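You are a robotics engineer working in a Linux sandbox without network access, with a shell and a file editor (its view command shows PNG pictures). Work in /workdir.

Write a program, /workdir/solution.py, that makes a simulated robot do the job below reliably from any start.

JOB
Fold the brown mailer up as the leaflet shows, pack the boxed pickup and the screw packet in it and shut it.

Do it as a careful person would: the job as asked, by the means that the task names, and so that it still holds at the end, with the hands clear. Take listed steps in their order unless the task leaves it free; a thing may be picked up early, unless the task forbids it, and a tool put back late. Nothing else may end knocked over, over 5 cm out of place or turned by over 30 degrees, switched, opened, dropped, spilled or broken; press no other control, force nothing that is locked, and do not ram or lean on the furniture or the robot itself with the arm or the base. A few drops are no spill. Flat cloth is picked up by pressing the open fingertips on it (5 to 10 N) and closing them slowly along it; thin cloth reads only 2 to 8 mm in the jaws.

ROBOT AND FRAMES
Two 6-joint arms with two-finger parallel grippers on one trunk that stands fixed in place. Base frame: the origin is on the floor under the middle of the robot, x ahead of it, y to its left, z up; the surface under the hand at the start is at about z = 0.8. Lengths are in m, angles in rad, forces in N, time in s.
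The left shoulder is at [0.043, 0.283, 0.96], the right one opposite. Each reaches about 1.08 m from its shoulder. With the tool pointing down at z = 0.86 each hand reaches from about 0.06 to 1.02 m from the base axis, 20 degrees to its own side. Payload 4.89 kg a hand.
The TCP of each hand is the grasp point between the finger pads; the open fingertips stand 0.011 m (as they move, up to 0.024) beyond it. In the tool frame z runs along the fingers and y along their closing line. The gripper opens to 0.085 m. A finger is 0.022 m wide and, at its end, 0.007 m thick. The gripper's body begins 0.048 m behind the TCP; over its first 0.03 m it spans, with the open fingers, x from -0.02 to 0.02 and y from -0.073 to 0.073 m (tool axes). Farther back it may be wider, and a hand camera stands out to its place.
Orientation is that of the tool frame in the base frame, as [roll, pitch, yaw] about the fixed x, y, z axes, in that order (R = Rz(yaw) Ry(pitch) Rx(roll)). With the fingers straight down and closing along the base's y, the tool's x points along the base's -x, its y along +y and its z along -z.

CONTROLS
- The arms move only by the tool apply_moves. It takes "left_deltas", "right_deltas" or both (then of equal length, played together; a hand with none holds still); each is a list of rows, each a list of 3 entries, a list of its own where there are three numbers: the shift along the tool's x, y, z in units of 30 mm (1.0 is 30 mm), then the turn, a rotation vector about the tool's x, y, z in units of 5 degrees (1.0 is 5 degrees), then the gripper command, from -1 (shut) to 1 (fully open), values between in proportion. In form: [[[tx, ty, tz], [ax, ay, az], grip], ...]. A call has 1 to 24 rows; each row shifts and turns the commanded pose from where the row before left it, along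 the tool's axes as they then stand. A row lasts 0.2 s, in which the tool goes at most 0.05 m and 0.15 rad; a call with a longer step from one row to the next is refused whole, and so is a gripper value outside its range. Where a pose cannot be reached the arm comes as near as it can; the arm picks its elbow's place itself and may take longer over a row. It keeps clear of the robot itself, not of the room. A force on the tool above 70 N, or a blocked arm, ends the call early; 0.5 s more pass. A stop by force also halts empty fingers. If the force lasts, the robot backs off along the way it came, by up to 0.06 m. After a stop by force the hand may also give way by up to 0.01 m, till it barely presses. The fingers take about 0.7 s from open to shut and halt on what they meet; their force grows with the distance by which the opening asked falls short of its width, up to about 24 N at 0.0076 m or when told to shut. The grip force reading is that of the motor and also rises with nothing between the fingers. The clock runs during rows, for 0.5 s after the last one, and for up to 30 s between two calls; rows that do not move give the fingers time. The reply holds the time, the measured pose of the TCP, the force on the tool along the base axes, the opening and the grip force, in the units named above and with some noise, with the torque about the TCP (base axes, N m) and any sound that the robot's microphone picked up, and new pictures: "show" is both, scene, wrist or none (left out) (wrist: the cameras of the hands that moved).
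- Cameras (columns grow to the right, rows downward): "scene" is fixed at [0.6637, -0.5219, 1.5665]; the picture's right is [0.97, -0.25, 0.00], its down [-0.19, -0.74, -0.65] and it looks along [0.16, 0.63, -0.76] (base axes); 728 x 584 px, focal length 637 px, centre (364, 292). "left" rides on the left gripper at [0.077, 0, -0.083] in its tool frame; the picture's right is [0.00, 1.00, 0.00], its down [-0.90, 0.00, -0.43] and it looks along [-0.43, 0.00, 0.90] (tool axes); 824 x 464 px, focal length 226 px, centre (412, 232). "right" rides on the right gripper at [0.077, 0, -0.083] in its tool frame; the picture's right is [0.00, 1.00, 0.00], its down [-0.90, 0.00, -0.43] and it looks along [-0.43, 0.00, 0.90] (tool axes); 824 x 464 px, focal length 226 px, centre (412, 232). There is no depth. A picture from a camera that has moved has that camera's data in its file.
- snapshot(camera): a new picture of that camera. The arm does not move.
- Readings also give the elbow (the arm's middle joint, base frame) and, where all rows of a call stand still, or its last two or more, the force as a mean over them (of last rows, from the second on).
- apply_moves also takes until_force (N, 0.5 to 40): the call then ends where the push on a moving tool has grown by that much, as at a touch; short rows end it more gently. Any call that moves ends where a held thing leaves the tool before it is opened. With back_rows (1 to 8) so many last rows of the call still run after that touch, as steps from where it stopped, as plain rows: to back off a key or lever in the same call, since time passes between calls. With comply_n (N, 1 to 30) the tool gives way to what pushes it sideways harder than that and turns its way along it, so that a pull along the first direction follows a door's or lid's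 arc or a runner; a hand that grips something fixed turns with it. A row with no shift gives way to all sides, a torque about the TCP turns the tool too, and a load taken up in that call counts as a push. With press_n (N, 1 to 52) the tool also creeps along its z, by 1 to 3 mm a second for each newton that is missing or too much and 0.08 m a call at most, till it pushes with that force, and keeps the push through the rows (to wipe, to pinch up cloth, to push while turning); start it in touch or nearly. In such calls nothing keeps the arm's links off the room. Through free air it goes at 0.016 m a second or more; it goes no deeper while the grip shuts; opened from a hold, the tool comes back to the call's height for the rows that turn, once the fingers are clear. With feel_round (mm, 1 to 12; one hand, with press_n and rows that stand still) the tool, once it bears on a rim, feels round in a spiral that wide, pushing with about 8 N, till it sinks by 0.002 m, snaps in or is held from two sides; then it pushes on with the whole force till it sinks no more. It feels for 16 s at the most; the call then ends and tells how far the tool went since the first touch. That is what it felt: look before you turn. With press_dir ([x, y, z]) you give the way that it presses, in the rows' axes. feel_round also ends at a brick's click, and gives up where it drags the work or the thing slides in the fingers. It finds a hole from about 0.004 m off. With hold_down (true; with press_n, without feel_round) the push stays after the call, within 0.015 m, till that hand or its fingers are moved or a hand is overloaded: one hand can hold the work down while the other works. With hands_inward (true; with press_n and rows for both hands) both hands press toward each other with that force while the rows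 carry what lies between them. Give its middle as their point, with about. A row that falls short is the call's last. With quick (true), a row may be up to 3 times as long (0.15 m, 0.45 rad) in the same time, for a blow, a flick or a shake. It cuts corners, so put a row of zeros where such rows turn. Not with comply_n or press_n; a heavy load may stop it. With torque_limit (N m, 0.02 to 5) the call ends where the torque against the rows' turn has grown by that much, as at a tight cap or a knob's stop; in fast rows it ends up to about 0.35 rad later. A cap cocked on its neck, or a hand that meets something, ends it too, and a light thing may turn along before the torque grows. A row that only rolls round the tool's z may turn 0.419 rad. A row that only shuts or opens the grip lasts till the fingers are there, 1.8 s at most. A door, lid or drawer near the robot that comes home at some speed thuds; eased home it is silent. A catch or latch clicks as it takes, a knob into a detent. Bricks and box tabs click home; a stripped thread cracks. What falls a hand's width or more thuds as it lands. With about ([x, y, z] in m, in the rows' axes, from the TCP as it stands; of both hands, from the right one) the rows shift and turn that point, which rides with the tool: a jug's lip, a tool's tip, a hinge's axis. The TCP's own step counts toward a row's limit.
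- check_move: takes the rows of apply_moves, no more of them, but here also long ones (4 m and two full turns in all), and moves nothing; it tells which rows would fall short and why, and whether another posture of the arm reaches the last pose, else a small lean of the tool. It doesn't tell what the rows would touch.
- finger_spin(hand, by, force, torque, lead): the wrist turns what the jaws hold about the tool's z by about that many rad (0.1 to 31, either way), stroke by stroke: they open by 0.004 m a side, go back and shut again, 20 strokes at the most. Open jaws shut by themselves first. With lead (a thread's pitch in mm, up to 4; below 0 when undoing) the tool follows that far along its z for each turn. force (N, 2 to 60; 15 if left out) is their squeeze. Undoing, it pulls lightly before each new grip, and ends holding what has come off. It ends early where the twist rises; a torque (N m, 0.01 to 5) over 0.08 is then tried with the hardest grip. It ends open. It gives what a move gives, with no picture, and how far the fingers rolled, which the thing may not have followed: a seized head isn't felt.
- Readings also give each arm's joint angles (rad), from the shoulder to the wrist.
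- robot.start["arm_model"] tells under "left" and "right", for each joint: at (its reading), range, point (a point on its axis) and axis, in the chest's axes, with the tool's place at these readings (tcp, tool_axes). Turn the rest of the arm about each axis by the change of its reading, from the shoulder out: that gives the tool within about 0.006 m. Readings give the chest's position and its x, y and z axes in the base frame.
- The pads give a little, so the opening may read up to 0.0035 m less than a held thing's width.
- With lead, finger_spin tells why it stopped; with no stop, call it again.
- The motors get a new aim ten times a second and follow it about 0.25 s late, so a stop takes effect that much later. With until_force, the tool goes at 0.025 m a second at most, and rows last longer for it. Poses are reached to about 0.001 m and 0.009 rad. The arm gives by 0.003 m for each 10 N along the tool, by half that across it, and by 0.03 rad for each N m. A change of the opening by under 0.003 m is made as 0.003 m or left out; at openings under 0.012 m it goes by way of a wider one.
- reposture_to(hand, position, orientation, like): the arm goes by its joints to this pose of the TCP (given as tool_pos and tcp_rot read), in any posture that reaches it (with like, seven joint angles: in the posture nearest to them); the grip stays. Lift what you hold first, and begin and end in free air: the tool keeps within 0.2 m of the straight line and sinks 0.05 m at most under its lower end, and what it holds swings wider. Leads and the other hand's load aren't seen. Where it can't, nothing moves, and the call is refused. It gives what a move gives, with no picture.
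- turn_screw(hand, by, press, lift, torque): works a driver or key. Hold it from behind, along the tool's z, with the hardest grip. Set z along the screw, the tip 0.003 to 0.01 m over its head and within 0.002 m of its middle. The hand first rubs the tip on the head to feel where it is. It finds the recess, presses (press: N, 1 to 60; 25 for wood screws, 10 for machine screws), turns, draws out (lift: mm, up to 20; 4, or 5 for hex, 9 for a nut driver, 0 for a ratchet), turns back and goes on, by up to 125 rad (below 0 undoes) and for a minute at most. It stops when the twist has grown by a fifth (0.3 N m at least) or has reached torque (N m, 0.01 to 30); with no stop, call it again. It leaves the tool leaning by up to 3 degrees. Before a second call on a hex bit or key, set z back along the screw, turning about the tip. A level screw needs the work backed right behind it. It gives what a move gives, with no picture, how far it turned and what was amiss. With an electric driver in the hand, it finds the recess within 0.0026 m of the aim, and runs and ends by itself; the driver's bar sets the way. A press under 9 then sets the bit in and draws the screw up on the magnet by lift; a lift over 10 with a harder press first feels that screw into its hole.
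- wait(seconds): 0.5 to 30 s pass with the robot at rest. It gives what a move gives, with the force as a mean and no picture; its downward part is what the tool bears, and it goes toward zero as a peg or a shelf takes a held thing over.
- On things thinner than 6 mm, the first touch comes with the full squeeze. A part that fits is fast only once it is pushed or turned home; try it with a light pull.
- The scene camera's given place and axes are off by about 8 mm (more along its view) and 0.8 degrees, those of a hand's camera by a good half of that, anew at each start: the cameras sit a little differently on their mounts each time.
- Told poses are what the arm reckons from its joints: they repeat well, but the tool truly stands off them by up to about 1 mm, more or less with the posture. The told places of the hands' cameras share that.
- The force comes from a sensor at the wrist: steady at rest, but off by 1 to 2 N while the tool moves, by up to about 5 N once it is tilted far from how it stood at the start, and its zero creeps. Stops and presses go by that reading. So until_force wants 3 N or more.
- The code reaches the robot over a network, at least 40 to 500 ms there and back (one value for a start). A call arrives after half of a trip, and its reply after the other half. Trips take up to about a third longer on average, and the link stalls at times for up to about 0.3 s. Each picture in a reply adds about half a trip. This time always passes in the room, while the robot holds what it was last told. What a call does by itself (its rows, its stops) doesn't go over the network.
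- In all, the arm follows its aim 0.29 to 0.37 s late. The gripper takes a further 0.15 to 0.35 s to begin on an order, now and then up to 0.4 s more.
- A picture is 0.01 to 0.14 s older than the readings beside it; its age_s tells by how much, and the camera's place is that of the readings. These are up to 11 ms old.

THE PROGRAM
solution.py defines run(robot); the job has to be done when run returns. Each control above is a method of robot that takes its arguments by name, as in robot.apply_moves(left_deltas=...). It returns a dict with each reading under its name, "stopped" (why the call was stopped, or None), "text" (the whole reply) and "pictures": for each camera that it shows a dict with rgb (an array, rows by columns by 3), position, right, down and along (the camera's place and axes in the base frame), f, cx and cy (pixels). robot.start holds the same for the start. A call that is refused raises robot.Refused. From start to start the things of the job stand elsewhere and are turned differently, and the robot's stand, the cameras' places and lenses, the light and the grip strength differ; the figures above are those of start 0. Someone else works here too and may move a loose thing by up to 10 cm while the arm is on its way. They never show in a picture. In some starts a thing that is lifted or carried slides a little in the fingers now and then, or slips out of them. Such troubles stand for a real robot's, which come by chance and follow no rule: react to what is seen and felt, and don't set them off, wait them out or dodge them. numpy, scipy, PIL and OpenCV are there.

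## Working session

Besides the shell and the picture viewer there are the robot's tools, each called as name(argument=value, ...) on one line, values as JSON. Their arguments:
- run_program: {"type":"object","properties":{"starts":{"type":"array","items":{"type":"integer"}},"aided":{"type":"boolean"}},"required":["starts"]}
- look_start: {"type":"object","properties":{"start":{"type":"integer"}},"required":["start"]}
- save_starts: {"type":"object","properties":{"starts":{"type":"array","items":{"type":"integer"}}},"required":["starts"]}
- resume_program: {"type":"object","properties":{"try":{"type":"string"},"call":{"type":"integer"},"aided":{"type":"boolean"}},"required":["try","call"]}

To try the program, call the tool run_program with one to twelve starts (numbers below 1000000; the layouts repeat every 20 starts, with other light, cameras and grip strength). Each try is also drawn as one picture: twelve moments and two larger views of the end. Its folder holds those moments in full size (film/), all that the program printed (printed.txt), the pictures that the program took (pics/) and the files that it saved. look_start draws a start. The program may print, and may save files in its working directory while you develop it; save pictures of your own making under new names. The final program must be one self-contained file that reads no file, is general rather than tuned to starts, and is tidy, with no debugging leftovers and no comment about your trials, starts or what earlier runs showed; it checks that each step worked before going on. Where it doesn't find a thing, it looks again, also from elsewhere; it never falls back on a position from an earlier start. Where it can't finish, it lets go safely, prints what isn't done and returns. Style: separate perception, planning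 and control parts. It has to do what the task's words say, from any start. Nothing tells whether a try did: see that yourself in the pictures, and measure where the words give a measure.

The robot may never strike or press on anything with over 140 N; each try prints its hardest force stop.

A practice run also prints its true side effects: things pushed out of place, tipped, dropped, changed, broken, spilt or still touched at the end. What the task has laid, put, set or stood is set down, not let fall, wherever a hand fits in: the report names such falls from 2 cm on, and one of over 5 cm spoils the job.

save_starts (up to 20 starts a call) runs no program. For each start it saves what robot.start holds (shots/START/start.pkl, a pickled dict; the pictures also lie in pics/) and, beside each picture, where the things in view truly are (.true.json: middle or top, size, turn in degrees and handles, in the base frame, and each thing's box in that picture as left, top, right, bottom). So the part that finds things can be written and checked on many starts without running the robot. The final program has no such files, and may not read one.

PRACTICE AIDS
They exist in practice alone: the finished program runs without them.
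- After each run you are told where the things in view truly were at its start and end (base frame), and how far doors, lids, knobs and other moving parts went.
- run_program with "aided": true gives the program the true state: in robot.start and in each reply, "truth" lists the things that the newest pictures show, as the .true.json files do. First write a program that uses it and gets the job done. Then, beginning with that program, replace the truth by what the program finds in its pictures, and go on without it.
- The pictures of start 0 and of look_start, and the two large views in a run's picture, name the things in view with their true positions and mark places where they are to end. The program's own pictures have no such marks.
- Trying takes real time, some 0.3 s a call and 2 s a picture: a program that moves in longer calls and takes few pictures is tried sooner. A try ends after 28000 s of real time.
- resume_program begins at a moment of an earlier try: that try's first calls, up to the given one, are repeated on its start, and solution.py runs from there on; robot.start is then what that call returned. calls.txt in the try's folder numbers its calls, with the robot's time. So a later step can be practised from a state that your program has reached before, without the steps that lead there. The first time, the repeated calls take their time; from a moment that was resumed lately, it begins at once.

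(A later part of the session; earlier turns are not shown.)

run_program(starts=[1,3,13,14,19,4,9], aided=true)

```text
start 1: the program ran to its end; ended at 1197 s after 507 calls; force stops 0; side effects: none; picture: runs/052_start1/film.png
truly, at the start (base frame, m): brown mailer middle [0.584, -0.011, 0.801], turned 2.0 degrees; boxed pickup middle [0.756, 0.212, 0.809], turned -14.0 degrees; brown mailer inside top [0.584, -0.007, 0.803], turned 2.0 degrees; screw packet middle [0.739, -0.241, 0.808], turned -107.0 degrees; brown mailer tuck flap middle [0.576, 0.21, 0.801], turned to -0.0 degrees (shut 90.0, open 0.0); brown mailer lid middle [0.579, 0.14, 0.801], turned to -0.0 degrees (shut 90.0, open 0.0); brown mailer right lid wing middle [0.677, 0.142, 0.801], turned to 0.0 degrees (shut 90.0, open 0.0); brown mailer back wall middle [0.581, 0.065, 0.801], turned to -0.0 degrees (shut 90.0, open 0.0); brown mailer left lid wing middle [0.48, 0.136, 0.801], turned to 0.0 degrees (shut 90.0, open 0.0); brown mailer right back ear middle [0.686, 0.067, 0.801], turned to 0.0 degrees (shut 90.0, open 0.0); brown mailer left back ear middle [0.476, 0.06, 0.801], turned to 0.0 degrees (shut 90.0, open 0.0); felt polishing block middle [0.577, -0.468, 0.818], turned -91.0 degrees; brown mailer right outer wall middle [0.702, -0.007, 0.801], turned to -0.0 degrees (shut 90.0, open 0.0); brown mailer front wall middle [0.586, -0.087, 0.801], turned to -0.0 degrees (shut 90.0, open 0.0); brown mailer left front ear middle [0.481, -0.089, 0.801], turned to -0.0 degrees (shut 90.0, open 0.0); brown mailer right wall top middle [0.734, -0.006, 0.801], turned to -0.0 degrees (shut 90.0, open 0.0)
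truly, at the end (base frame, m): brown mailer right wall top middle [0.51, -0.093, 0.861], turned to 89.3 degrees (shut 90.0, open 0.0); brown mailer left wall top middle [0.506, 0.078, 0.861], turned to 90.4 degrees (shut 90.0, open 0.0); brown mailer right outer wall middle [0.51, -0.096, 0.831], turned to 89.5 degrees (shut 90.0, open 0.0); brown mailer left outer wall middle [0.506, 0.081, 0.831], turned to 89.5 degrees (shut 90.0, open 0.0); brown mailer left lid wing middle [0.508, 0.07, 0.838], turned to 88.9 degrees (shut 90.0, open 0.0); brown mailer right lid wing middle [0.511, -0.085, 0.838], turned to 89.8 degrees (shut 90.0, open 0.0); brown mailer right inner wall middle [0.51, -0.089, 0.832], turned to 90.0 degrees (shut 90.0, open 0.0); brown mailer left inner wall middle [0.506, 0.074, 0.832], turned to 88.9 degrees (shut 90.0, open 0.0); brown mailer lid middle [0.508, -0.008, 0.859], turned to 90.5 degrees (shut 90.0, open 0.0); brown mailer back wall middle [0.554, -0.007, 0.831], turned to 91.2 degrees (shut 90.0, open 0.0); brown mailer tuck flap middle [0.464, -0.009, 0.832], turned to 89.1 degrees (shut 90.0, open 0.0); brown mailer front wall middle [0.461, -0.009, 0.831], turned to 89.2 degrees (shut 90.0, open 0.0); felt polishing block middle [0.577, -0.468, 0.818], turned -91.0 degrees; bench tuner switch middle [0.866, 0.241, 0.845], turned to -0.0 degrees (shut 0.0, open 50.0); cloths drawer middle [0.431, -0.214, 0.671], slid to 0.0 (shut 0.0, open 0.336); open wax tin middle [0.737, -0.472, 0.81], turned -91.0 degrees
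truly, parts that move: brown mailer tuck flap turns from 90 (shut) to 0 (open) degrees: -0 at the start, -4 to 130.9 on the way, 89.1 at the end; brown mailer lid turns from 90 (shut) to 0 (open) degrees: -0 at the start, -61.9 to 90.5 on the way, 90.5 at the end; brown mailer right lid wing turns from 90 (shut) to 0 (open) degrees: 0 at the start, 0 to 165.5 on the way, 89.8 at the end; brown mailer back wall turns from 90 (shut) to 0 (open) degrees: -0 at the start, -0 to 144.9 on the way, 91.2 at the end; brown mailer left lid wing turns from 90 (shut) to 0 (open) degrees: 0 at the start, -0.9 to 161 on the way, 88.9 at the end; brown mailer right back ear turns from 90 (shut) to 0 (open) degrees: 0 at the start, -19.7 to 157.9 on the way, 89.4 at the end; brown mailer left back ear turns from 90 (shut) to 0 (open) degrees: 0 at the start, -19.7 to 163.8 on the way, 89.4 at the end; brown mailer right outer wall turns from 90 (shut) to 0 (open) degrees: -0 at the start, -0 to 90.4 on the way, 89.5 at the end
edge 249 yaw -1.2 z 800.0 #22; hook #35 d(9 -0 -2); hook #50 d(26 14 30); hook #63 d(13 10 16); hook #77 d(3 11 3); hook #91; hook #107 fw=47; front #126 fw=90 rfe=-12 lfe=-14; carry1 #140; back1 #168 bw=42; back2 #189 bw=87 rbe=-8 lbe=-7; carry2 #203; earsR #228 fw=79 bw=75 rfe=86 rbe=79 F33; earsL #253 lfe=88 lbe=87 F30; liftR #274 fw=89 row=44; sideR #306 bw=90 row=89 rwt=97/89 riw=93 #291 lost #292 click; liftL #327 low=43; sideL #359 low=88 lwt=99/90 liw=91 #344 lost #346 click; bend #376 l=-32; pack1 #400 d(1 3 1); pack2 #424; wingR #443 rlw=90; tuck #461 tf=75; wingL #483 llw=88; shut #496 d(1 -5 -1) l=80 tf=96/101; shut #507 l=90 tf=85;

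start 3: the program ran to its end; ended at 1196 s after 513 calls; force stops 0; side effects: none; picture: runs/052_start3/film.png
truly, at the start (base frame, m): brown mailer middle [0.705, 0.116, 0.801], turned 136.0 degrees; boxed pickup middle [0.89, 0.149, 0.809], turned -111.0 degrees; brown mailer inside top [0.702, 0.113, 0.803], turned 136.0 degrees; screw packet middle [0.77, -0.169, 0.808], turned -98.0 degrees; brown mailer right front ear middle [0.682, 0.243, 0.801], turned to -0.0 degrees (shut 90.0, open 0.0); brown mailer right inner wall middle [0.574, 0.244, 0.801], turned to -0.0 degrees (shut 90.0, open 0.0); brown mailer right wall top middle [0.597, 0.222, 0.801], turned to -0.0 degrees (shut 90.0, open 0.0); brown mailer right outer wall middle [0.621, 0.199, 0.801], turned to -0.0 degrees (shut 90.0, open 0.0); brown mailer front wall middle [0.758, 0.171, 0.801], turned to -0.0 degrees (shut 90.0, open 0.0); brown mailer tuck flap middle [0.551, -0.042, 0.801], turned to -0.0 degrees (shut 90.0, open 0.0); brown mailer right back ear middle [0.578, 0.136, 0.801], turned to 0.0 degrees (shut 90.0, open 0.0); brown mailer left lid wing middle [0.671, -0.06, 0.801], turned to 0.0 degrees (shut 90.0, open 0.0); felt polishing block middle [0.557, -0.415, 0.818], turned -105.0 degrees; brown mailer lid middle [0.6, 0.009, 0.801], turned to -0.0 degrees (shut 90.0, open 0.0); brown mailer left front ear middle [0.832, 0.096, 0.801], turned to -0.0 degrees (shut 90.0, open 0.0); brown mailer back wall middle [0.652, 0.062, 0.801], turned to -0.0 degrees (shut 90.0, open 0.0)
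truly, at the end (base frame, m): brown mailer right wall top middle [0.512, -0.087, 0.861], turned to 89.3 degrees (shut 90.0, open 0.0); brown mailer left wall top middle [0.512, 0.084, 0.86], turned to 91.6 degrees (shut 90.0, open 0.0); brown mailer right lid wing middle [0.513, -0.079, 0.839], turned to 88.9 degrees (shut 90.0, open 0.0); brown mailer left lid wing middle [0.513, 0.076, 0.839], turned to 88.9 degrees (shut 90.0, open 0.0); brown mailer right outer wall middle [0.512, -0.09, 0.831], turned to 89.5 degrees (shut 90.0, open 0.0); brown mailer left outer wall middle [0.512, 0.087, 0.831], turned to 89.5 degrees (shut 90.0, open 0.0); brown mailer right inner wall middle [0.512, -0.083, 0.832], turned to 90.0 degrees (shut 90.0, open 0.0); brown mailer left inner wall middle [0.512, 0.08, 0.832], turned to 87.7 degrees (shut 90.0, open 0.0); brown mailer lid middle [0.512, -0.001, 0.86], turned to 89.4 degrees (shut 90.0, open 0.0); brown mailer back wall middle [0.558, -0.001, 0.831], turned to 91.1 degrees (shut 90.0, open 0.0); felt polishing block middle [0.557, -0.415, 0.818], turned -105.0 degrees; brown mailer tuck flap middle [0.468, -0.001, 0.834], turned to 90.2 degrees (shut 90.0, open 0.0); brown mailer front wall middle [0.465, -0.001, 0.831], turned to 89.2 degrees (shut 90.0, open 0.0); open wax tin middle [0.712, -0.457, 0.81], turned -105.0 degrees; cloths drawer middle [0.475, -0.135, 0.671], slid to 0.0 (shut 0.0, open 0.336); mailer leaflet middle [0.934, -0.156, 0.943], turned -98.0 degrees
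truly, parts that move: brown mailer right front ear turns from 90 (shut) to 0 (open) degrees: -0 at the start, -27.9 to 163.9 on the way, 89.4 at the end; brown mailer right inner wall turns from 90 (shut) to 0 (open) degrees: -0 at the start, -0 to 105.7 on the way, 90 at the end; brown mailer right wall top turns from 90 (shut) to 0 (open) degrees: -0 at the start, -0 to 94.3 on the way, 89.3 at the end; brown mailer right outer wall turns from 90 (shut) to 0 (open) degrees: -0 at the start, -0 to 90.4 on the way, 89.5 at the end; brown mailer front wall turns from 90 (shut) to 0 (open) degrees: -0 at the start, -0 to 146.8 on the way, 89.2 at the end; brown mailer tuck flap turns from 90 (shut) to 0 (open) degrees: -0 at the start, -4.1 to 131.8 on the way, 90.2 at the end; brown mailer right back ear turns from 90 (shut) to 0 (open) degrees: 0 at the start, -24.1 to 157.9 on the way, 89.4 at the end; brown mailer left lid wing turns from 90 (shut) to 0 (open) degrees: 0 at the start, -0.3 to 161.7 on the way, 88.9 at the end
edge 307 yaw -14.8 z 800.0 #22; hook #36 d(-5 -6 -1); hook #49 d(-21 2 -22); hook #62 d(-27 16 -27); hook #74 d(-9 8 -9); hook #86 d(-5 11 -0); hook #99; hook #114 d(-0 3 2) fw=43; front #133 fw=89 rfe=-13 lfe=-15; carry1 #147; back1 #175 bw=42; back2 #196 bw=88 rbe=-11 lbe=-10; carry2 #210; earsR #234 fw=78 bw=77 rfe=88 rbe=82; earsL #258 lfe=87 lbe=88; liftR #279 d(-0 4 0) fw=88 row=43; sideR #311 bw=89 row=89 rwt=96/89 riw=94 #296 lost #298 click; liftL #332 low=44; sideL #364 low=88 lwt=98/92 liw=92/88 #349 lost #350 click; bend #381 l=-32; pack1 #406; pack2 #430; wingR #449 rlw=88; tuck #467 tf=75; wingL #489 llw=89; shut #502 d(1 -3 -0) l=88 tf=82/94; shut #513;

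start 13: the program ran to its end; ended at 674 s after 384 calls; force stops 0; side effects: order box lid is still touched; picture: runs/052_start13/film.png
truly, at the start (base frame, m): brown mailer middle [0.629, -0.102, 0.801], turned -83.0 degrees; boxed pickup middle [0.871, 0.053, 0.809], turned -164.0 degrees; brown mailer inside top [0.633, -0.101, 0.803], turned -83.0 degrees; screw packet middle [0.763, -0.382, 0.808], turned -101.0 degrees; brown mailer right front ear middle [0.567, -0.215, 0.801], turned to -0.0 degrees (shut 90.0, open 0.0); brown mailer right inner wall middle [0.65, -0.283, 0.801], turned to -0.0 degrees (shut 90.0, open 0.0); brown mailer right wall top middle [0.647, -0.252, 0.801], turned to -0.0 degrees (shut 90.0, open 0.0); brown mailer right outer wall middle [0.643, -0.219, 0.801], turned to -0.0 degrees (shut 90.0, open 0.0); brown mailer front wall middle [0.554, -0.11, 0.801], turned to -0.0 degrees (shut 90.0, open 0.0); brown mailer right back ear middle [0.715, -0.197, 0.801], turned to 0.0 degrees (shut 90.0, open 0.0); felt polishing block middle [0.539, -0.557, 0.818], turned -104.0 degrees; brown mailer back wall middle [0.705, -0.093, 0.801], turned to -0.0 degrees (shut 90.0, open 0.0); brown mailer right lid wing middle [0.79, -0.182, 0.801], turned to 0.0 degrees (shut 90.0, open 0.0); brown mailer left front ear middle [0.543, -0.006, 0.801], turned to -0.0 degrees (shut 90.0, open 0.0); brown mailer left outer wall middle [0.616, 0.015, 0.801], turned to -0.0 degrees (shut 90.0, open 0.0); brown mailer lid middle [0.779, -0.084, 0.801], turned to -0.0 degrees (shut 90.0, open 0.0)
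truly, at the end (base frame, m): brown mailer middle [0.356, -0.005, 0.802], turned 72.0 degrees; boxed pickup middle [0.871, 0.057, 0.809], turned -169.0 degrees; brown mailer inside top [0.352, -0.004, 0.804], turned 72.0 degrees; screw packet middle [0.763, -0.382, 0.808], turned -101.0 degrees; brown mailer left front ear middle [0.394, -0.128, 0.804], turned to -0.0 degrees (shut 90.0, open 0.0); brown mailer right inner wall middle [0.411, 0.169, 0.803], turned to 0.0 degrees (shut 90.0, open 0.0); brown mailer left inner wall middle [0.3, -0.179, 0.802], turned to -0.1 degrees (shut 90.0, open 0.0); brown mailer left wall top middle [0.31, -0.149, 0.802], turned to 0.6 degrees (shut 90.0, open 0.0); brown mailer right wall top middle [0.402, 0.138, 0.803], turned to -0.0 degrees (shut 90.0, open 0.0); brown mailer left outer wall middle [0.32, -0.118, 0.802], turned to -0.0 degrees (shut 90.0, open 0.0); brown mailer right outer wall middle [0.392, 0.107, 0.802], turned to 0.0 degrees (shut 90.0, open 0.0); brown mailer right front ear middle [0.458, 0.072, 0.805], turned to 0.6 degrees (shut 90.0, open 0.0); brown mailer right back ear middle [0.317, 0.117, 0.8], turned to 0.3 degrees (shut 90.0, open 0.0); brown mailer front wall middle [0.428, -0.028, 0.804], turned to -0.0 degrees (shut 90.0, open 0.0); brown mailer left back ear middle [0.253, -0.083, 0.8], turned to 0.2 degrees (shut 90.0, open 0.0); brown mailer right lid wing middle [0.243, 0.134, 0.799], turned to 0.0 degrees (shut 90.0, open 0.0)
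truly, parts that move: brown mailer right front ear turns from 90 (shut) to 0 (open) degrees: -0 at the start, -0 to 0.6 on the way, 0.6 at the end; brown mailer right inner wall turns from 90 (shut) to 0 (open) degrees: -0 at the start, -0 to -0 on the way, 0 at the end; brown mailer right wall top turns from 90 (shut) to 0 (open) degrees: -0 at the start, -0 to -0 on the way, -0 at the end; brown mailer right outer wall turns from 90 (shut) to 0 (open) degrees: -0 at the start, -0 to 0.1 on the way, 0 at the end; brown mailer front wall turns from 90 (shut) to 0 (open) degrees: -0 at the start, -0.1 to 0.6 on the way, -0 at the end; brown mailer right back ear turns from 90 (shut) to 0 (open) degrees: 0 at the start, 0 to 0.4 on the way, 0.3 at the end; brown mailer back wall turns from 90 (shut) to 0 (open) degrees: -0 at the start, -4.9 to 0.1 on the way, -0.4 at the end; brown mailer right lid wing turns from 90 (shut) to 0 (open) degrees: 0 at the start, 0 to 0.1 on the way, 0 at the end
edge 320 yaw -14.0 z 800.0 #22; hook #35 d(-19 -11 -4) ERR(-0 1 180); hook #48 d(-15 -8 -12) ERR(1 0 -180); hook #62 d(-7 -13 -31) ERR(0 -0 180); hook #75 d(2 -13 -30) ERR(-0 0 -180); hook #88 d(0 -6 -10) ERR(-0 -0 180); hook #101 d(-6 12 -2) ERR(0 0 -180); hook #117 ERR(-0 -0 180); While trying to lift the front wall: the front wall doesn't overhang the bench
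hook #135 d(-0 7 -1) ERR(-1 -0 -180) F34; hook #151 ERR(-0 0 180) F41; While trying to lift the front wall: the front wall doesn't overhang the bench
hook #169 d(-1 9 -2) ERR(-0 -1 -180); hook #184 d(-0 3 -0) ERR(-0 -1 180); While trying to lift the front wall: the front wall doesn't overhang the bench
hook #204 d(-1 9 -2) ERR(-0 -1 -180); hook #220 d(-3 8 -4) ERR(0 -0 -180); hook #236 d(-3 6 -4) ERR(-1 -0 -180); hook #252 d(-3 6 -4) ERR(-1 0 -180); hook #268 d(-3 6 -4) ERR(-0 -0 -180); hook #284 d(-3 6 -3) ERR(-1 -0 180); hook #300 d(-3 6 -3) ERR(-1 -0 180); hook #316 d(-3 5 -3) ERR(0 0 180); hook #332 d(-3 5 -3) ERR(-1 -0 180); hook #348 d(-2 5 -3) ERR(0 0 180); hook #364 d(-2 4 -3) ERR(-0 0 -180); While trying to lift the front wall: the front wall doesn't overhang the bench
hook #384 d(7 0 -1) ERR(-0 -0 -180); FAILED hook Trouble('4 attempts to lift the front wall failed') [('carry_out', 1432)] []

start 14: the program ran to its end; ended at 1127 s after 465 calls; force stops 0; side effects: none; picture: runs/052_start14/film.png
truly, at the start (base frame, m): brown mailer middle [0.728, -0.005, 0.801], turned -67.0 degrees; boxed pickup middle [0.873, 0.305, 0.809], turned -80.0 degrees; brown mailer inside top [0.732, -0.003, 0.803], turned -67.0 degrees; screw packet middle [0.941, -0.126, 0.808], turned -82.0 degrees; nine-volt battery middle [0.608, 0.723, 0.812], turned -82.0 degrees; battery tray middle [0.627, 0.763, 0.808], turned -82.0 degrees; brown mailer right front ear middle [0.7, -0.13, 0.801], turned to -0.0 degrees (shut 90.0, open 0.0); nine-volt battery middle [0.653, 0.764, 0.812], turned -82.0 degrees; felt polishing block middle [0.796, -0.415, 0.818], turned -82.0 degrees; brown mailer right inner wall middle [0.799, -0.173, 0.801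], turned to -0.0 degrees (shut 90.0, open 0.0); brown mailer right wall top middle [0.786, -0.144, 0.801], turned to -0.0 degrees (shut 90.0, open 0.0); brown mailer right outer wall middle [0.774, -0.113, 0.801], turned to -0.0 degrees (shut 90.0, open 0.0); brown mailer front wall middle [0.658, -0.034, 0.801], turned to -0.0 degrees (shut 90.0, open 0.0)
truly, at the end (base frame, m): brown mailer left wall top middle [0.506, 0.079, 0.86], turned to 91.5 degrees (shut 90.0, open 0.0); brown mailer right wall top middle [0.506, -0.092, 0.861], turned to 89.7 degrees (shut 90.0, open 0.0); brown mailer left outer wall middle [0.506, 0.082, 0.831], turned to 89.5 degrees (shut 90.0, open 0.0); brown mailer left lid wing middle [0.507, 0.07, 0.839], turned to 90.5 degrees (shut 90.0, open 0.0); brown mailer right lid wing middle [0.507, -0.084, 0.839], turned to 88.9 degrees (shut 90.0, open 0.0); brown mailer right outer wall middle [0.506, -0.095, 0.831], turned to 89.5 degrees (shut 90.0, open 0.0); brown mailer left inner wall middle [0.506, 0.075, 0.832], turned to 87.8 degrees (shut 90.0, open 0.0); brown mailer right inner wall middle [0.506, -0.088, 0.832], turned to 89.6 degrees (shut 90.0, open 0.0); brown mailer lid middle [0.506, -0.006, 0.86], turned to 89.5 degrees (shut 90.0, open 0.0); brown mailer back wall middle [0.552, -0.007, 0.831], turned to 91.3 degrees (shut 90.0, open 0.0); brown mailer tuck flap middle [0.462, -0.006, 0.833], turned to 90.1 degrees (shut 90.0, open 0.0); brown mailer front wall middle [0.459, -0.006, 0.831], turned to 89.1 degrees (shut 90.0, open 0.0); cloths drawer middle [0.612, -0.188, 0.671], slid to 0.0 (shut 0.0, open 0.336); felt polishing block middle [0.796, -0.415, 0.818], turned -82.0 degrees; strings drawer middle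 [0.535, 0.387, 0.671], slid to 0.0 (shut 0.0, open 0.336)
truly, parts that move: brown mailer right front ear turns from 90 (shut) to 0 (open) degrees: -0 at the start, -27.9 to 164.9 on the way, 89.4 at the end; brown mailer right inner wall turns from 90 (shut) to 0 (open) degrees: -0 at the start, -0 to 111.1 on the way, 89.6 at the end; brown mailer right wall top turns from 90 (shut) to 0 (open) degrees: -0 at the start, -0 to 95.9 on the way, 89.7 at the end; brown mailer right outer wall turns from 90 (shut) to 0 (open) degrees: -0 at the start, -0 to 90.4 on the way, 89.5 at the end; brown mailer front wall turns from 90 (shut) to 0 (open) degrees: -0 at the start, -0 to 146.8 on the way, 89.1 at the end; brown mailer left front ear turns from 90 (shut) to 0 (open) degrees: -0 at the start, -27.9 to 165.1 on the way, 89.4 at the end; brown mailer left inner wall turns from 90 (shut) to 0 (open) degrees: -0 at the start, -0 to 100.3 on the way, 87.8 at the end; brown mailer left wall top turns from 90 (shut) to 0 (open) degrees: -0 at the start, -0.4 to 98.9 on the way, 91.5 at the end
edge 393 yaw 7.6 z 800.0 #22; hook #35 d(11 36 4); hook #49 d(1 4 0); hook #65 fw=43; front #84 fw=88 rfe=-14 lfe=-14; carry1 #98; back1 #126 bw=42; back2 #147 bw=88 rbe=-10 lbe=-10; carry2 #161; earsR #185 fw=78 bw=77 rfe=89 rbe=78; earsL #209 lfe=89 lbe=85; liftR #230 d(-1 3 -0) fw=88 row=44; sideR #264 bw=90 row=89 rwt=99/90 riw=91 #248 lost #251 click; liftL #285 low=44; sideL #317 low=88 lwt=99/92 liw=92 #303 click #303 lost; bend #334 l=-32; pack1 #358 d(1 4 1); pack2 #382; wingR #401 rlw=88; tuck #419 tf=73; wingL #441 d(1 -5 1) llw=89; shut #454 d(2 -7 -2) l=75 tf=99; shut #465 l=90 tf=86;

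start 19: the program ran to its end; ended at 1377 s after 529 calls; force stops 0; side effects: none; picture: runs/052_start19/film.png
truly, at the start (base frame, m): brown mailer middle [0.713, -0.106, 0.801], turned 33.0 degrees; boxed pickup middle [0.949, 0.162, 0.809], turned -63.0 degrees; brown mailer inside top [0.711, -0.102, 0.803], turned 33.0 degrees; screw packet middle [0.838, -0.27, 0.808], turned -100.0 degrees; brown mailer left front ear middle [0.666, -0.225, 0.801], turned to -0.0 degrees (shut 90.0, open 0.0); brown mailer left inner wall middle [0.56, -0.206, 0.801], turned to -0.0 degrees (shut 90.0, open 0.0); brown mailer left wall top middle [0.587, -0.188, 0.801], turned to -0.0 degrees (shut 90.0, open 0.0); brown mailer left outer wall middle [0.614, -0.17, 0.801], turned to -0.0 degrees (shut 90.0, open 0.0); felt polishing block middle [0.63, -0.497, 0.818], turned -102.0 degrees; brown mailer tuck flap middle [0.592, 0.079, 0.801], turned to -0.0 degrees (shut 90.0, open 0.0); brown mailer front wall middle [0.754, -0.169, 0.801], turned to -0.0 degrees (shut 90.0, open 0.0); brown mailer lid middle [0.63, 0.02, 0.801], turned to -0.0 degrees (shut 90.0, open 0.0); brown mailer right lid wing middle [0.713, 0.074, 0.801], turned to 0.0 degrees (shut 90.0, open 0.0); brown mailer left back ear middle [0.584, -0.101, 0.801], turned to 0.0 degrees (shut 90.0, open 0.0); brown mailer left lid wing middle [0.549, -0.034, 0.801], turned to 0.0 degrees (shut 90.0, open 0.0); open wax tin middle [0.787, -0.532, 0.81], turned -102.0 degrees
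truly, at the end (base frame, m): brown mailer left wall top middle [0.499, 0.079, 0.861], turned to 89.0 degrees (shut 90.0, open 0.0); brown mailer right wall top middle [0.492, -0.091, 0.861], turned to 89.0 degrees (shut 90.0, open 0.0); brown mailer left outer wall middle [0.499, 0.082, 0.831], turned to 89.5 degrees (shut 90.0, open 0.0); brown mailer left lid wing middle [0.501, 0.071, 0.838], turned to 90.5 degrees (shut 90.0, open 0.0); brown mailer right outer wall middle [0.492, -0.095, 0.831], turned to 89.5 degrees (shut 90.0, open 0.0); brown mailer right lid wing middle [0.494, -0.083, 0.838], turned to 89.3 degrees (shut 90.0, open 0.0); brown mailer left inner wall middle [0.499, 0.075, 0.832], turned to 90.3 degrees (shut 90.0, open 0.0); brown mailer right inner wall middle [0.492, -0.087, 0.832], turned to 90.3 degrees (shut 90.0, open 0.0); brown mailer lid middle [0.496, -0.006, 0.859], turned to 91.0 degrees (shut 90.0, open 0.0); brown mailer back wall middle [0.542, -0.008, 0.831], turned to 91.1 degrees (shut 90.0, open 0.0); brown mailer tuck flap middle [0.452, -0.004, 0.831], turned to 88.6 degrees (shut 90.0, open 0.0); brown mailer front wall middle [0.449, -0.004, 0.831], turned to 89.3 degrees (shut 90.0, open 0.0); cloths drawer middle [0.536, -0.22, 0.671], slid to 0.0 (shut 0.0, open 0.336); felt polishing block middle [0.63, -0.497, 0.818], turned -102.0 degrees; strings drawer middle [0.662, 0.346, 0.671], slid to 0.0 (shut 0.0, open 0.336)
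truly, parts that move: brown mailer left front ear turns from 90 (shut) to 0 (open) degrees: -0 at the start, -27.4 to 164.1 on the way, 89.4 at the end; brown mailer left inner wall turns from 90 (shut) to 0 (open) degrees: -0 at the start, -0 to 107.7 on the way, 90.3 at the end; brown mailer left wall top turns from 90 (shut) to 0 (open) degrees: -0 at the start, -0.3 to 99 on the way, 89 at the end; brown mailer left outer wall turns from 90 (shut) to 0 (open) degrees: -0 at the start, -0.3 to 90.4 on the way, 89.5 at the end; brown mailer tuck flap turns from 90 (shut) to 0 (open) degrees: -0 at the start, -4 to 133.2 on the way, 88.6 at the end; brown mailer front wall turns from 90 (shut) to 0 (open) degrees: -0 at the start, -0 to 146.1 on the way, 89.3 at the end; brown mailer lid turns from 90 (shut) to 0 (open) degrees: -0 at the start, -61.8 to 91 on the way, 91 at the end; brown mailer right lid wing turns from 90 (shut) to 0 (open) degrees: 0 at the start, 0 to 162.4 on the way, 89.3 at the end
edge 382 yaw -12.4 z 800.0 #22; hook #35 d(5 -5 1); hook #49 d(16 5 26); hook #62 d(17 10 22); hook #76 d(2 4 5); hook #91 d(-1 7 1); hook #105; hook #122 fw=43 F33; front #142 fw=88 rfe=-14 lfe=-13 F33; carry1 #156; back1 #184 bw=42; back2 #206 bw=87 rbe=-9 lbe=-9; carry2 #220; earsR #245 fw=78 bw=76 rfe=89 rbe=81; earsL #270 lfe=89 lbe=82 F31; liftR #291 fw=88 row=44; sideR #326 fw=91 bw=89 row=89 rwt=96/89 riw=94 #309 lost #311 lost #313 click; liftL #347 low=45; sideL #381 low=88 lwt=98/89 liw=92 #366 lost #368 click; bend #398 l=-32; pack1 #422; pack2 #446; wingR #465 rlw=89; tuck #483 tf=75; wingL #505 llw=90; shut #518 d(1 -7 -1) l=89 tf=88; shut #529 tf=85;

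start 4: the program ran to its end; ended at 1359 s after 550 calls; force stops 0; side effects: none; picture: runs/052_start4/film.png
truly, at the start (base frame, m): brown mailer middle [0.63, -0.122, 0.801], turned 75.0 degrees; boxed pickup middle [0.732, 0.208, 0.809], turned -95.0 degrees; brown mailer inside top [0.626, -0.121, 0.803], turned 75.0 degrees; screw packet middle [0.804, -0.221, 0.808], turned -77.0 degrees; felt polishing block middle [0.681, -0.496, 0.818], turned -83.0 degrees; brown mailer right lid wing middle [0.511, 0.012, 0.801], turned to 0.0 degrees (shut 90.0, open 0.0); brown mailer right back ear middle [0.586, -0.002, 0.801], turned to 0.0 degrees (shut 90.0, open 0.0); brown mailer right inner wall middle [0.678, 0.054, 0.801], turned to -0.0 degrees (shut 90.0, open 0.0); brown mailer right wall top middle [0.67, 0.023, 0.801], turned to -0.0 degrees (shut 90.0, open 0.0); brown mailer right outer wall middle [0.661, -0.008, 0.801], turned to -0.0 degrees (shut 90.0, open 0.0); brown mailer left inner wall middle [0.582, -0.299, 0.801], turned to -0.0 degrees (shut 90.0, open 0.0); open wax tin middle [0.84, -0.477, 0.81], turned -83.0 degrees; brown mailer left wall top middle [0.591, -0.268, 0.801], turned to -0.0 degrees (shut 90.0, open 0.0); brown mailer left front ear middle [0.674, -0.243, 0.801], turned to -0.0 degrees (shut 90.0, open 0.0); brown mailer lid middle [0.485, -0.083, 0.801], turned to -0.0 degrees (shut 90.0, open 0.0); brown mailer tuck flap middle [0.417, -0.064, 0.801], turned to -0.0 degrees (shut 90.0, open 0.0)
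truly, at the end (base frame, m): brown mailer right wall top middle [0.513, -0.088, 0.861], turned to 87.2 degrees (shut 90.0, open 0.0); brown mailer left wall top middle [0.517, 0.082, 0.861], turned to 90.4 degrees (shut 90.0, open 0.0); brown mailer right outer wall middle [0.513, -0.092, 0.831], turned to 89.5 degrees (shut 90.0, open 0.0); brown mailer right lid wing middle [0.515, -0.08, 0.837], turned to 89.2 degrees (shut 90.0, open 0.0); brown mailer left outer wall middle [0.517, 0.085, 0.831], turned to 89.5 degrees (shut 90.0, open 0.0); brown mailer right inner wall middle [0.513, -0.084, 0.832], turned to 92.0 degrees (shut 90.0, open 0.0); brown mailer left lid wing middle [0.518, 0.073, 0.837], turned to 91.7 degrees (shut 90.0, open 0.0); brown mailer left inner wall middle [0.516, 0.078, 0.832], turned to 88.9 degrees (shut 90.0, open 0.0); brown mailer lid middle [0.515, -0.003, 0.858], turned to 91.5 degrees (shut 90.0, open 0.0); brown mailer back wall middle [0.561, -0.004, 0.831], turned to 91.2 degrees (shut 90.0, open 0.0); brown mailer tuck flap middle [0.471, -0.002, 0.83], turned to 88.1 degrees (shut 90.0, open 0.0); brown mailer front wall middle [0.468, -0.002, 0.831], turned to 89.2 degrees (shut 90.0, open 0.0); bench tuner switch middle [0.868, 0.246, 0.845], turned to -0.0 degrees (shut 0.0, open 50.0); cloths drawer middle [0.501, -0.265, 0.671], slid to 0.0 (shut 0.0, open 0.336); felt polishing block middle [0.681, -0.496, 0.818], turned -83.0 degrees; strings drawer middle [0.433, 0.311, 0.671], slid to 0.0 (shut 0.0, open 0.336)
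truly, parts that move: brown mailer right lid wing turns from 90 (shut) to 0 (open) degrees: 0 at the start, 0 to 163.2 on the way, 89.2 at the end; brown mailer right back ear turns from 90 (shut) to 0 (open) degrees: 0 at the start, -10.5 to 156.4 on the way, 89.4 at the end; brown mailer right inner wall turns from 90 (shut) to 0 (open) degrees: -0 at the start, -0 to 108.9 on the way, 92 at the end; brown mailer right wall top turns from 90 (shut) to 0 (open) degrees: -0 at the start, -0 to 89.6 on the way, 87.2 at the end; brown mailer right outer wall turns from 90 (shut) to 0 (open) degrees: -0 at the start, -0 to 90.4 on the way, 89.5 at the end; brown mailer left inner wall turns from 90 (shut) to 0 (open) degrees: -0 at the start, -0 to 107 on the way, 88.9 at the end; brown mailer left wall top turns from 90 (shut) to 0 (open) degrees: -0 at the start, -0.4 to 98.9 on the way, 90.4 at the end; brown mailer left front ear turns from 90 (shut) to 0 (open) degrees: -0 at the start, -23.8 to 162 on the way, 89.4 at the end
edge 279 yaw 6.8 z 800.0 #22; hook #36 d(1 -11 2); hook #50 d(17 -7 17); hook #63 d(25 6 30); hook #79 d(16 10 23); hook #95 d(2 1 4) F31; hook #111 d(2 7 1) F33; hook #127 F36; hook #144 fw=35; front #164 fw=86 rfe=-11 lfe=-9; carry1 #178; back1 #206 bw=41; back2 #228 bw=84 F31; carry2 #242; earsR #266 fw=76 bw=72 rfe=87 rbe=79; earsL #290 lfe=87 lbe=82; liftR #311 d(-1 3 -0) fw=87 row=44; sideR #349 bw=90 row=89 rwt=97/87 riw=93 #329 lost #336 click; liftL #370 low=45; sideL #402 low=89 lwt=97/90 liw=93/89 #388 lost #389 click; bend #419 l=-32; pack1 #443; pack2 #467; wingR #486 rlw=89; tuck #504 tf=74; wingL #526 llw=91; shut #539 d(0 -4 -0) l=90 tf=83; shut #550;

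start 9: the program ran to its end; ended at 1343 s after 500 calls; force stops 0; side effects: none; picture: runs/052_start9/film.png
truly, at the start (base frame, m): brown mailer middle [0.816, 0.153, 0.801], turned 137.0 degrees; boxed pickup middle [0.93, 0.35, 0.809], turned -107.0 degrees; brown mailer inside top [0.813, 0.15, 0.803], turned 137.0 degrees; screw packet middle [0.912, -0.091, 0.808], turned -66.0 degrees; brown mailer right inner wall middle [0.683, 0.279, 0.801], turned to -0.0 degrees (shut 90.0, open 0.0); brown mailer right wall top middle [0.706, 0.257, 0.801], turned to -0.0 degrees (shut 90.0, open 0.0); brown mailer right outer wall middle [0.73, 0.234, 0.801], turned to -0.0 degrees (shut 90.0, open 0.0); brown mailer right front ear middle [0.791, 0.279, 0.801], turned to -0.0 degrees (shut 90.0, open 0.0); brown mailer right back ear middle [0.688, 0.171, 0.801], turned to 0.0 degrees (shut 90.0, open 0.0); brown mailer right lid wing middle [0.641, 0.112, 0.801], turned to 0.0 degrees (shut 90.0, open 0.0); brown mailer front wall middle [0.868, 0.208, 0.801], turned to -0.0 degrees (shut 90.0, open 0.0); brown mailer back wall middle [0.763, 0.098, 0.801], turned to -0.0 degrees (shut 90.0, open 0.0); brown mailer lid middle [0.712, 0.044, 0.801], turned to -0.0 degrees (shut 90.0, open 0.0); bench tuner switch middle [1.015, 0.395, 0.845], turned to -0.0 degrees (shut 0.0, open 50.0); strings drawer middle [0.584, 0.483, 0.671], slid to 0.0 (shut 0.0, open 0.336); brown mailer left front ear middle [0.943, 0.135, 0.801], turned to -0.0 degrees (shut 90.0, open 0.0)
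truly, at the end (base frame, m): brown mailer right wall top middle [0.495, -0.09, 0.861], turned to 88.7 degrees (shut 90.0, open 0.0); brown mailer left wall top middle [0.487, 0.081, 0.86], turned to 91.0 degrees (shut 90.0, open 0.0); brown mailer right lid wing middle [0.495, -0.081, 0.839], turned to 89.6 degrees (shut 90.0, open 0.0); brown mailer right outer wall middle [0.495, -0.093, 0.831], turned to 89.5 degrees (shut 90.0, open 0.0); brown mailer left lid wing middle [0.488, 0.073, 0.839], turned to 89.8 degrees (shut 90.0, open 0.0); brown mailer left outer wall middle [0.487, 0.084, 0.831], turned to 89.5 degrees (shut 90.0, open 0.0); brown mailer right inner wall middle [0.495, -0.086, 0.832], turned to 90.6 degrees (shut 90.0, open 0.0); brown mailer left inner wall middle [0.487, 0.077, 0.832], turned to 88.3 degrees (shut 90.0, open 0.0); brown mailer lid middle [0.491, -0.004, 0.86], turned to 89.2 degrees (shut 90.0, open 0.0); brown mailer back wall middle [0.537, -0.002, 0.831], turned to 91.3 degrees (shut 90.0, open 0.0); brown mailer tuck flap middle [0.447, -0.007, 0.834], turned to 90.4 degrees (shut 90.0, open 0.0); brown mailer front wall middle [0.444, -0.007, 0.831], turned to 89.1 degrees (shut 90.0, open 0.0); felt polishing block middle [0.789, -0.336, 0.818], turned -86.0 degrees; cloths drawer middle [0.621, -0.096, 0.671], slid to 0.0 (shut 0.0, open 0.336); strings drawer middle [0.584, 0.483, 0.671], slid to 0.0 (shut 0.0, open 0.336)
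truly, parts that move: brown mailer right inner wall turns from 90 (shut) to 0 (open) degrees: -0 at the start, -0 to 109.3 on the way, 90.6 at the end; brown mailer right wall top turns from 90 (shut) to 0 (open) degrees: -0 at the start, -0 to 90.4 on the way, 88.7 at the end; brown mailer right outer wall turns from 90 (shut) to 0 (open) degrees: -0 at the start, -0 to 90.4 on the way, 89.5 at the end; brown mailer right front ear turns from 90 (shut) to 0 (open) degrees: -0 at the start, -19.8 to 160.4 on the way, 89.4 at the end; brown mailer right back ear turns from 90 (shut) to 0 (open) degrees: 0 at the start, -14.8 to 154.5 on the way, 89.4 at the end; brown mailer right lid wing turns from 90 (shut) to 0 (open) degrees: 0 at the start, 0 to 162.6 on the way, 89.6 at the end; brown mailer front wall turns from 90 (shut) to 0 (open) degrees: -0 at the start, -0 to 143.4 on the way, 89.1 at the end; brown mailer back wall turns from 90 (shut) to 0 (open) degrees: -0 at the start, -0 to 143.3 on the way, 91.3 at the end
edge 426 yaw 3.6 z 800.0 #22; hook #35 d(-8 -13 -2); hook #49 d(-18 3 -26); hook #62 d(-18 7 -26); hook #77 d(-9 5 -14); hook #92 d(-2 10 -3); hook #107; hook #124 fw=43; front #144 fw=86 rfe=-8 lfe=-10; back1 #172 bw=42; back2 #194 bw=86 F33; earsR #218 fw=74 bw=74 rfe=88/84 rbe=79; earsL #242 lfe=91 lbe=86; liftR #263 fw=87 row=44; sideR #298 fw=92 bw=89 row=90 rwt=98/89 riw=91 #280 lost #284 click #284 lost; liftL #319 low=44; sideL #351 low=88 lwt=98/91 liw=93/88 #336 lost #338 click; bend #368 l=-31; pack1 #393; pack2 #417; wingR #436 rlw=89; tuck #454 tf=74; wingL #476 d(0 -3 0) llw=89; shut #489 d(2 -4 -1) l=87 tf=91; shut #500;
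```

```bash
cd /workdir && ls && wc -l src/*.py
```

```text
dev
old
pics
runs
shots
solution.py
src
st
start0
view
   84 src/10_geometry.py
   57 src/20_mailer.py
  385 src/30_perception.py
  293 src/35_planning.py
  133 src/40_arms.py
  494 src/50_job.py
 1446 total
```

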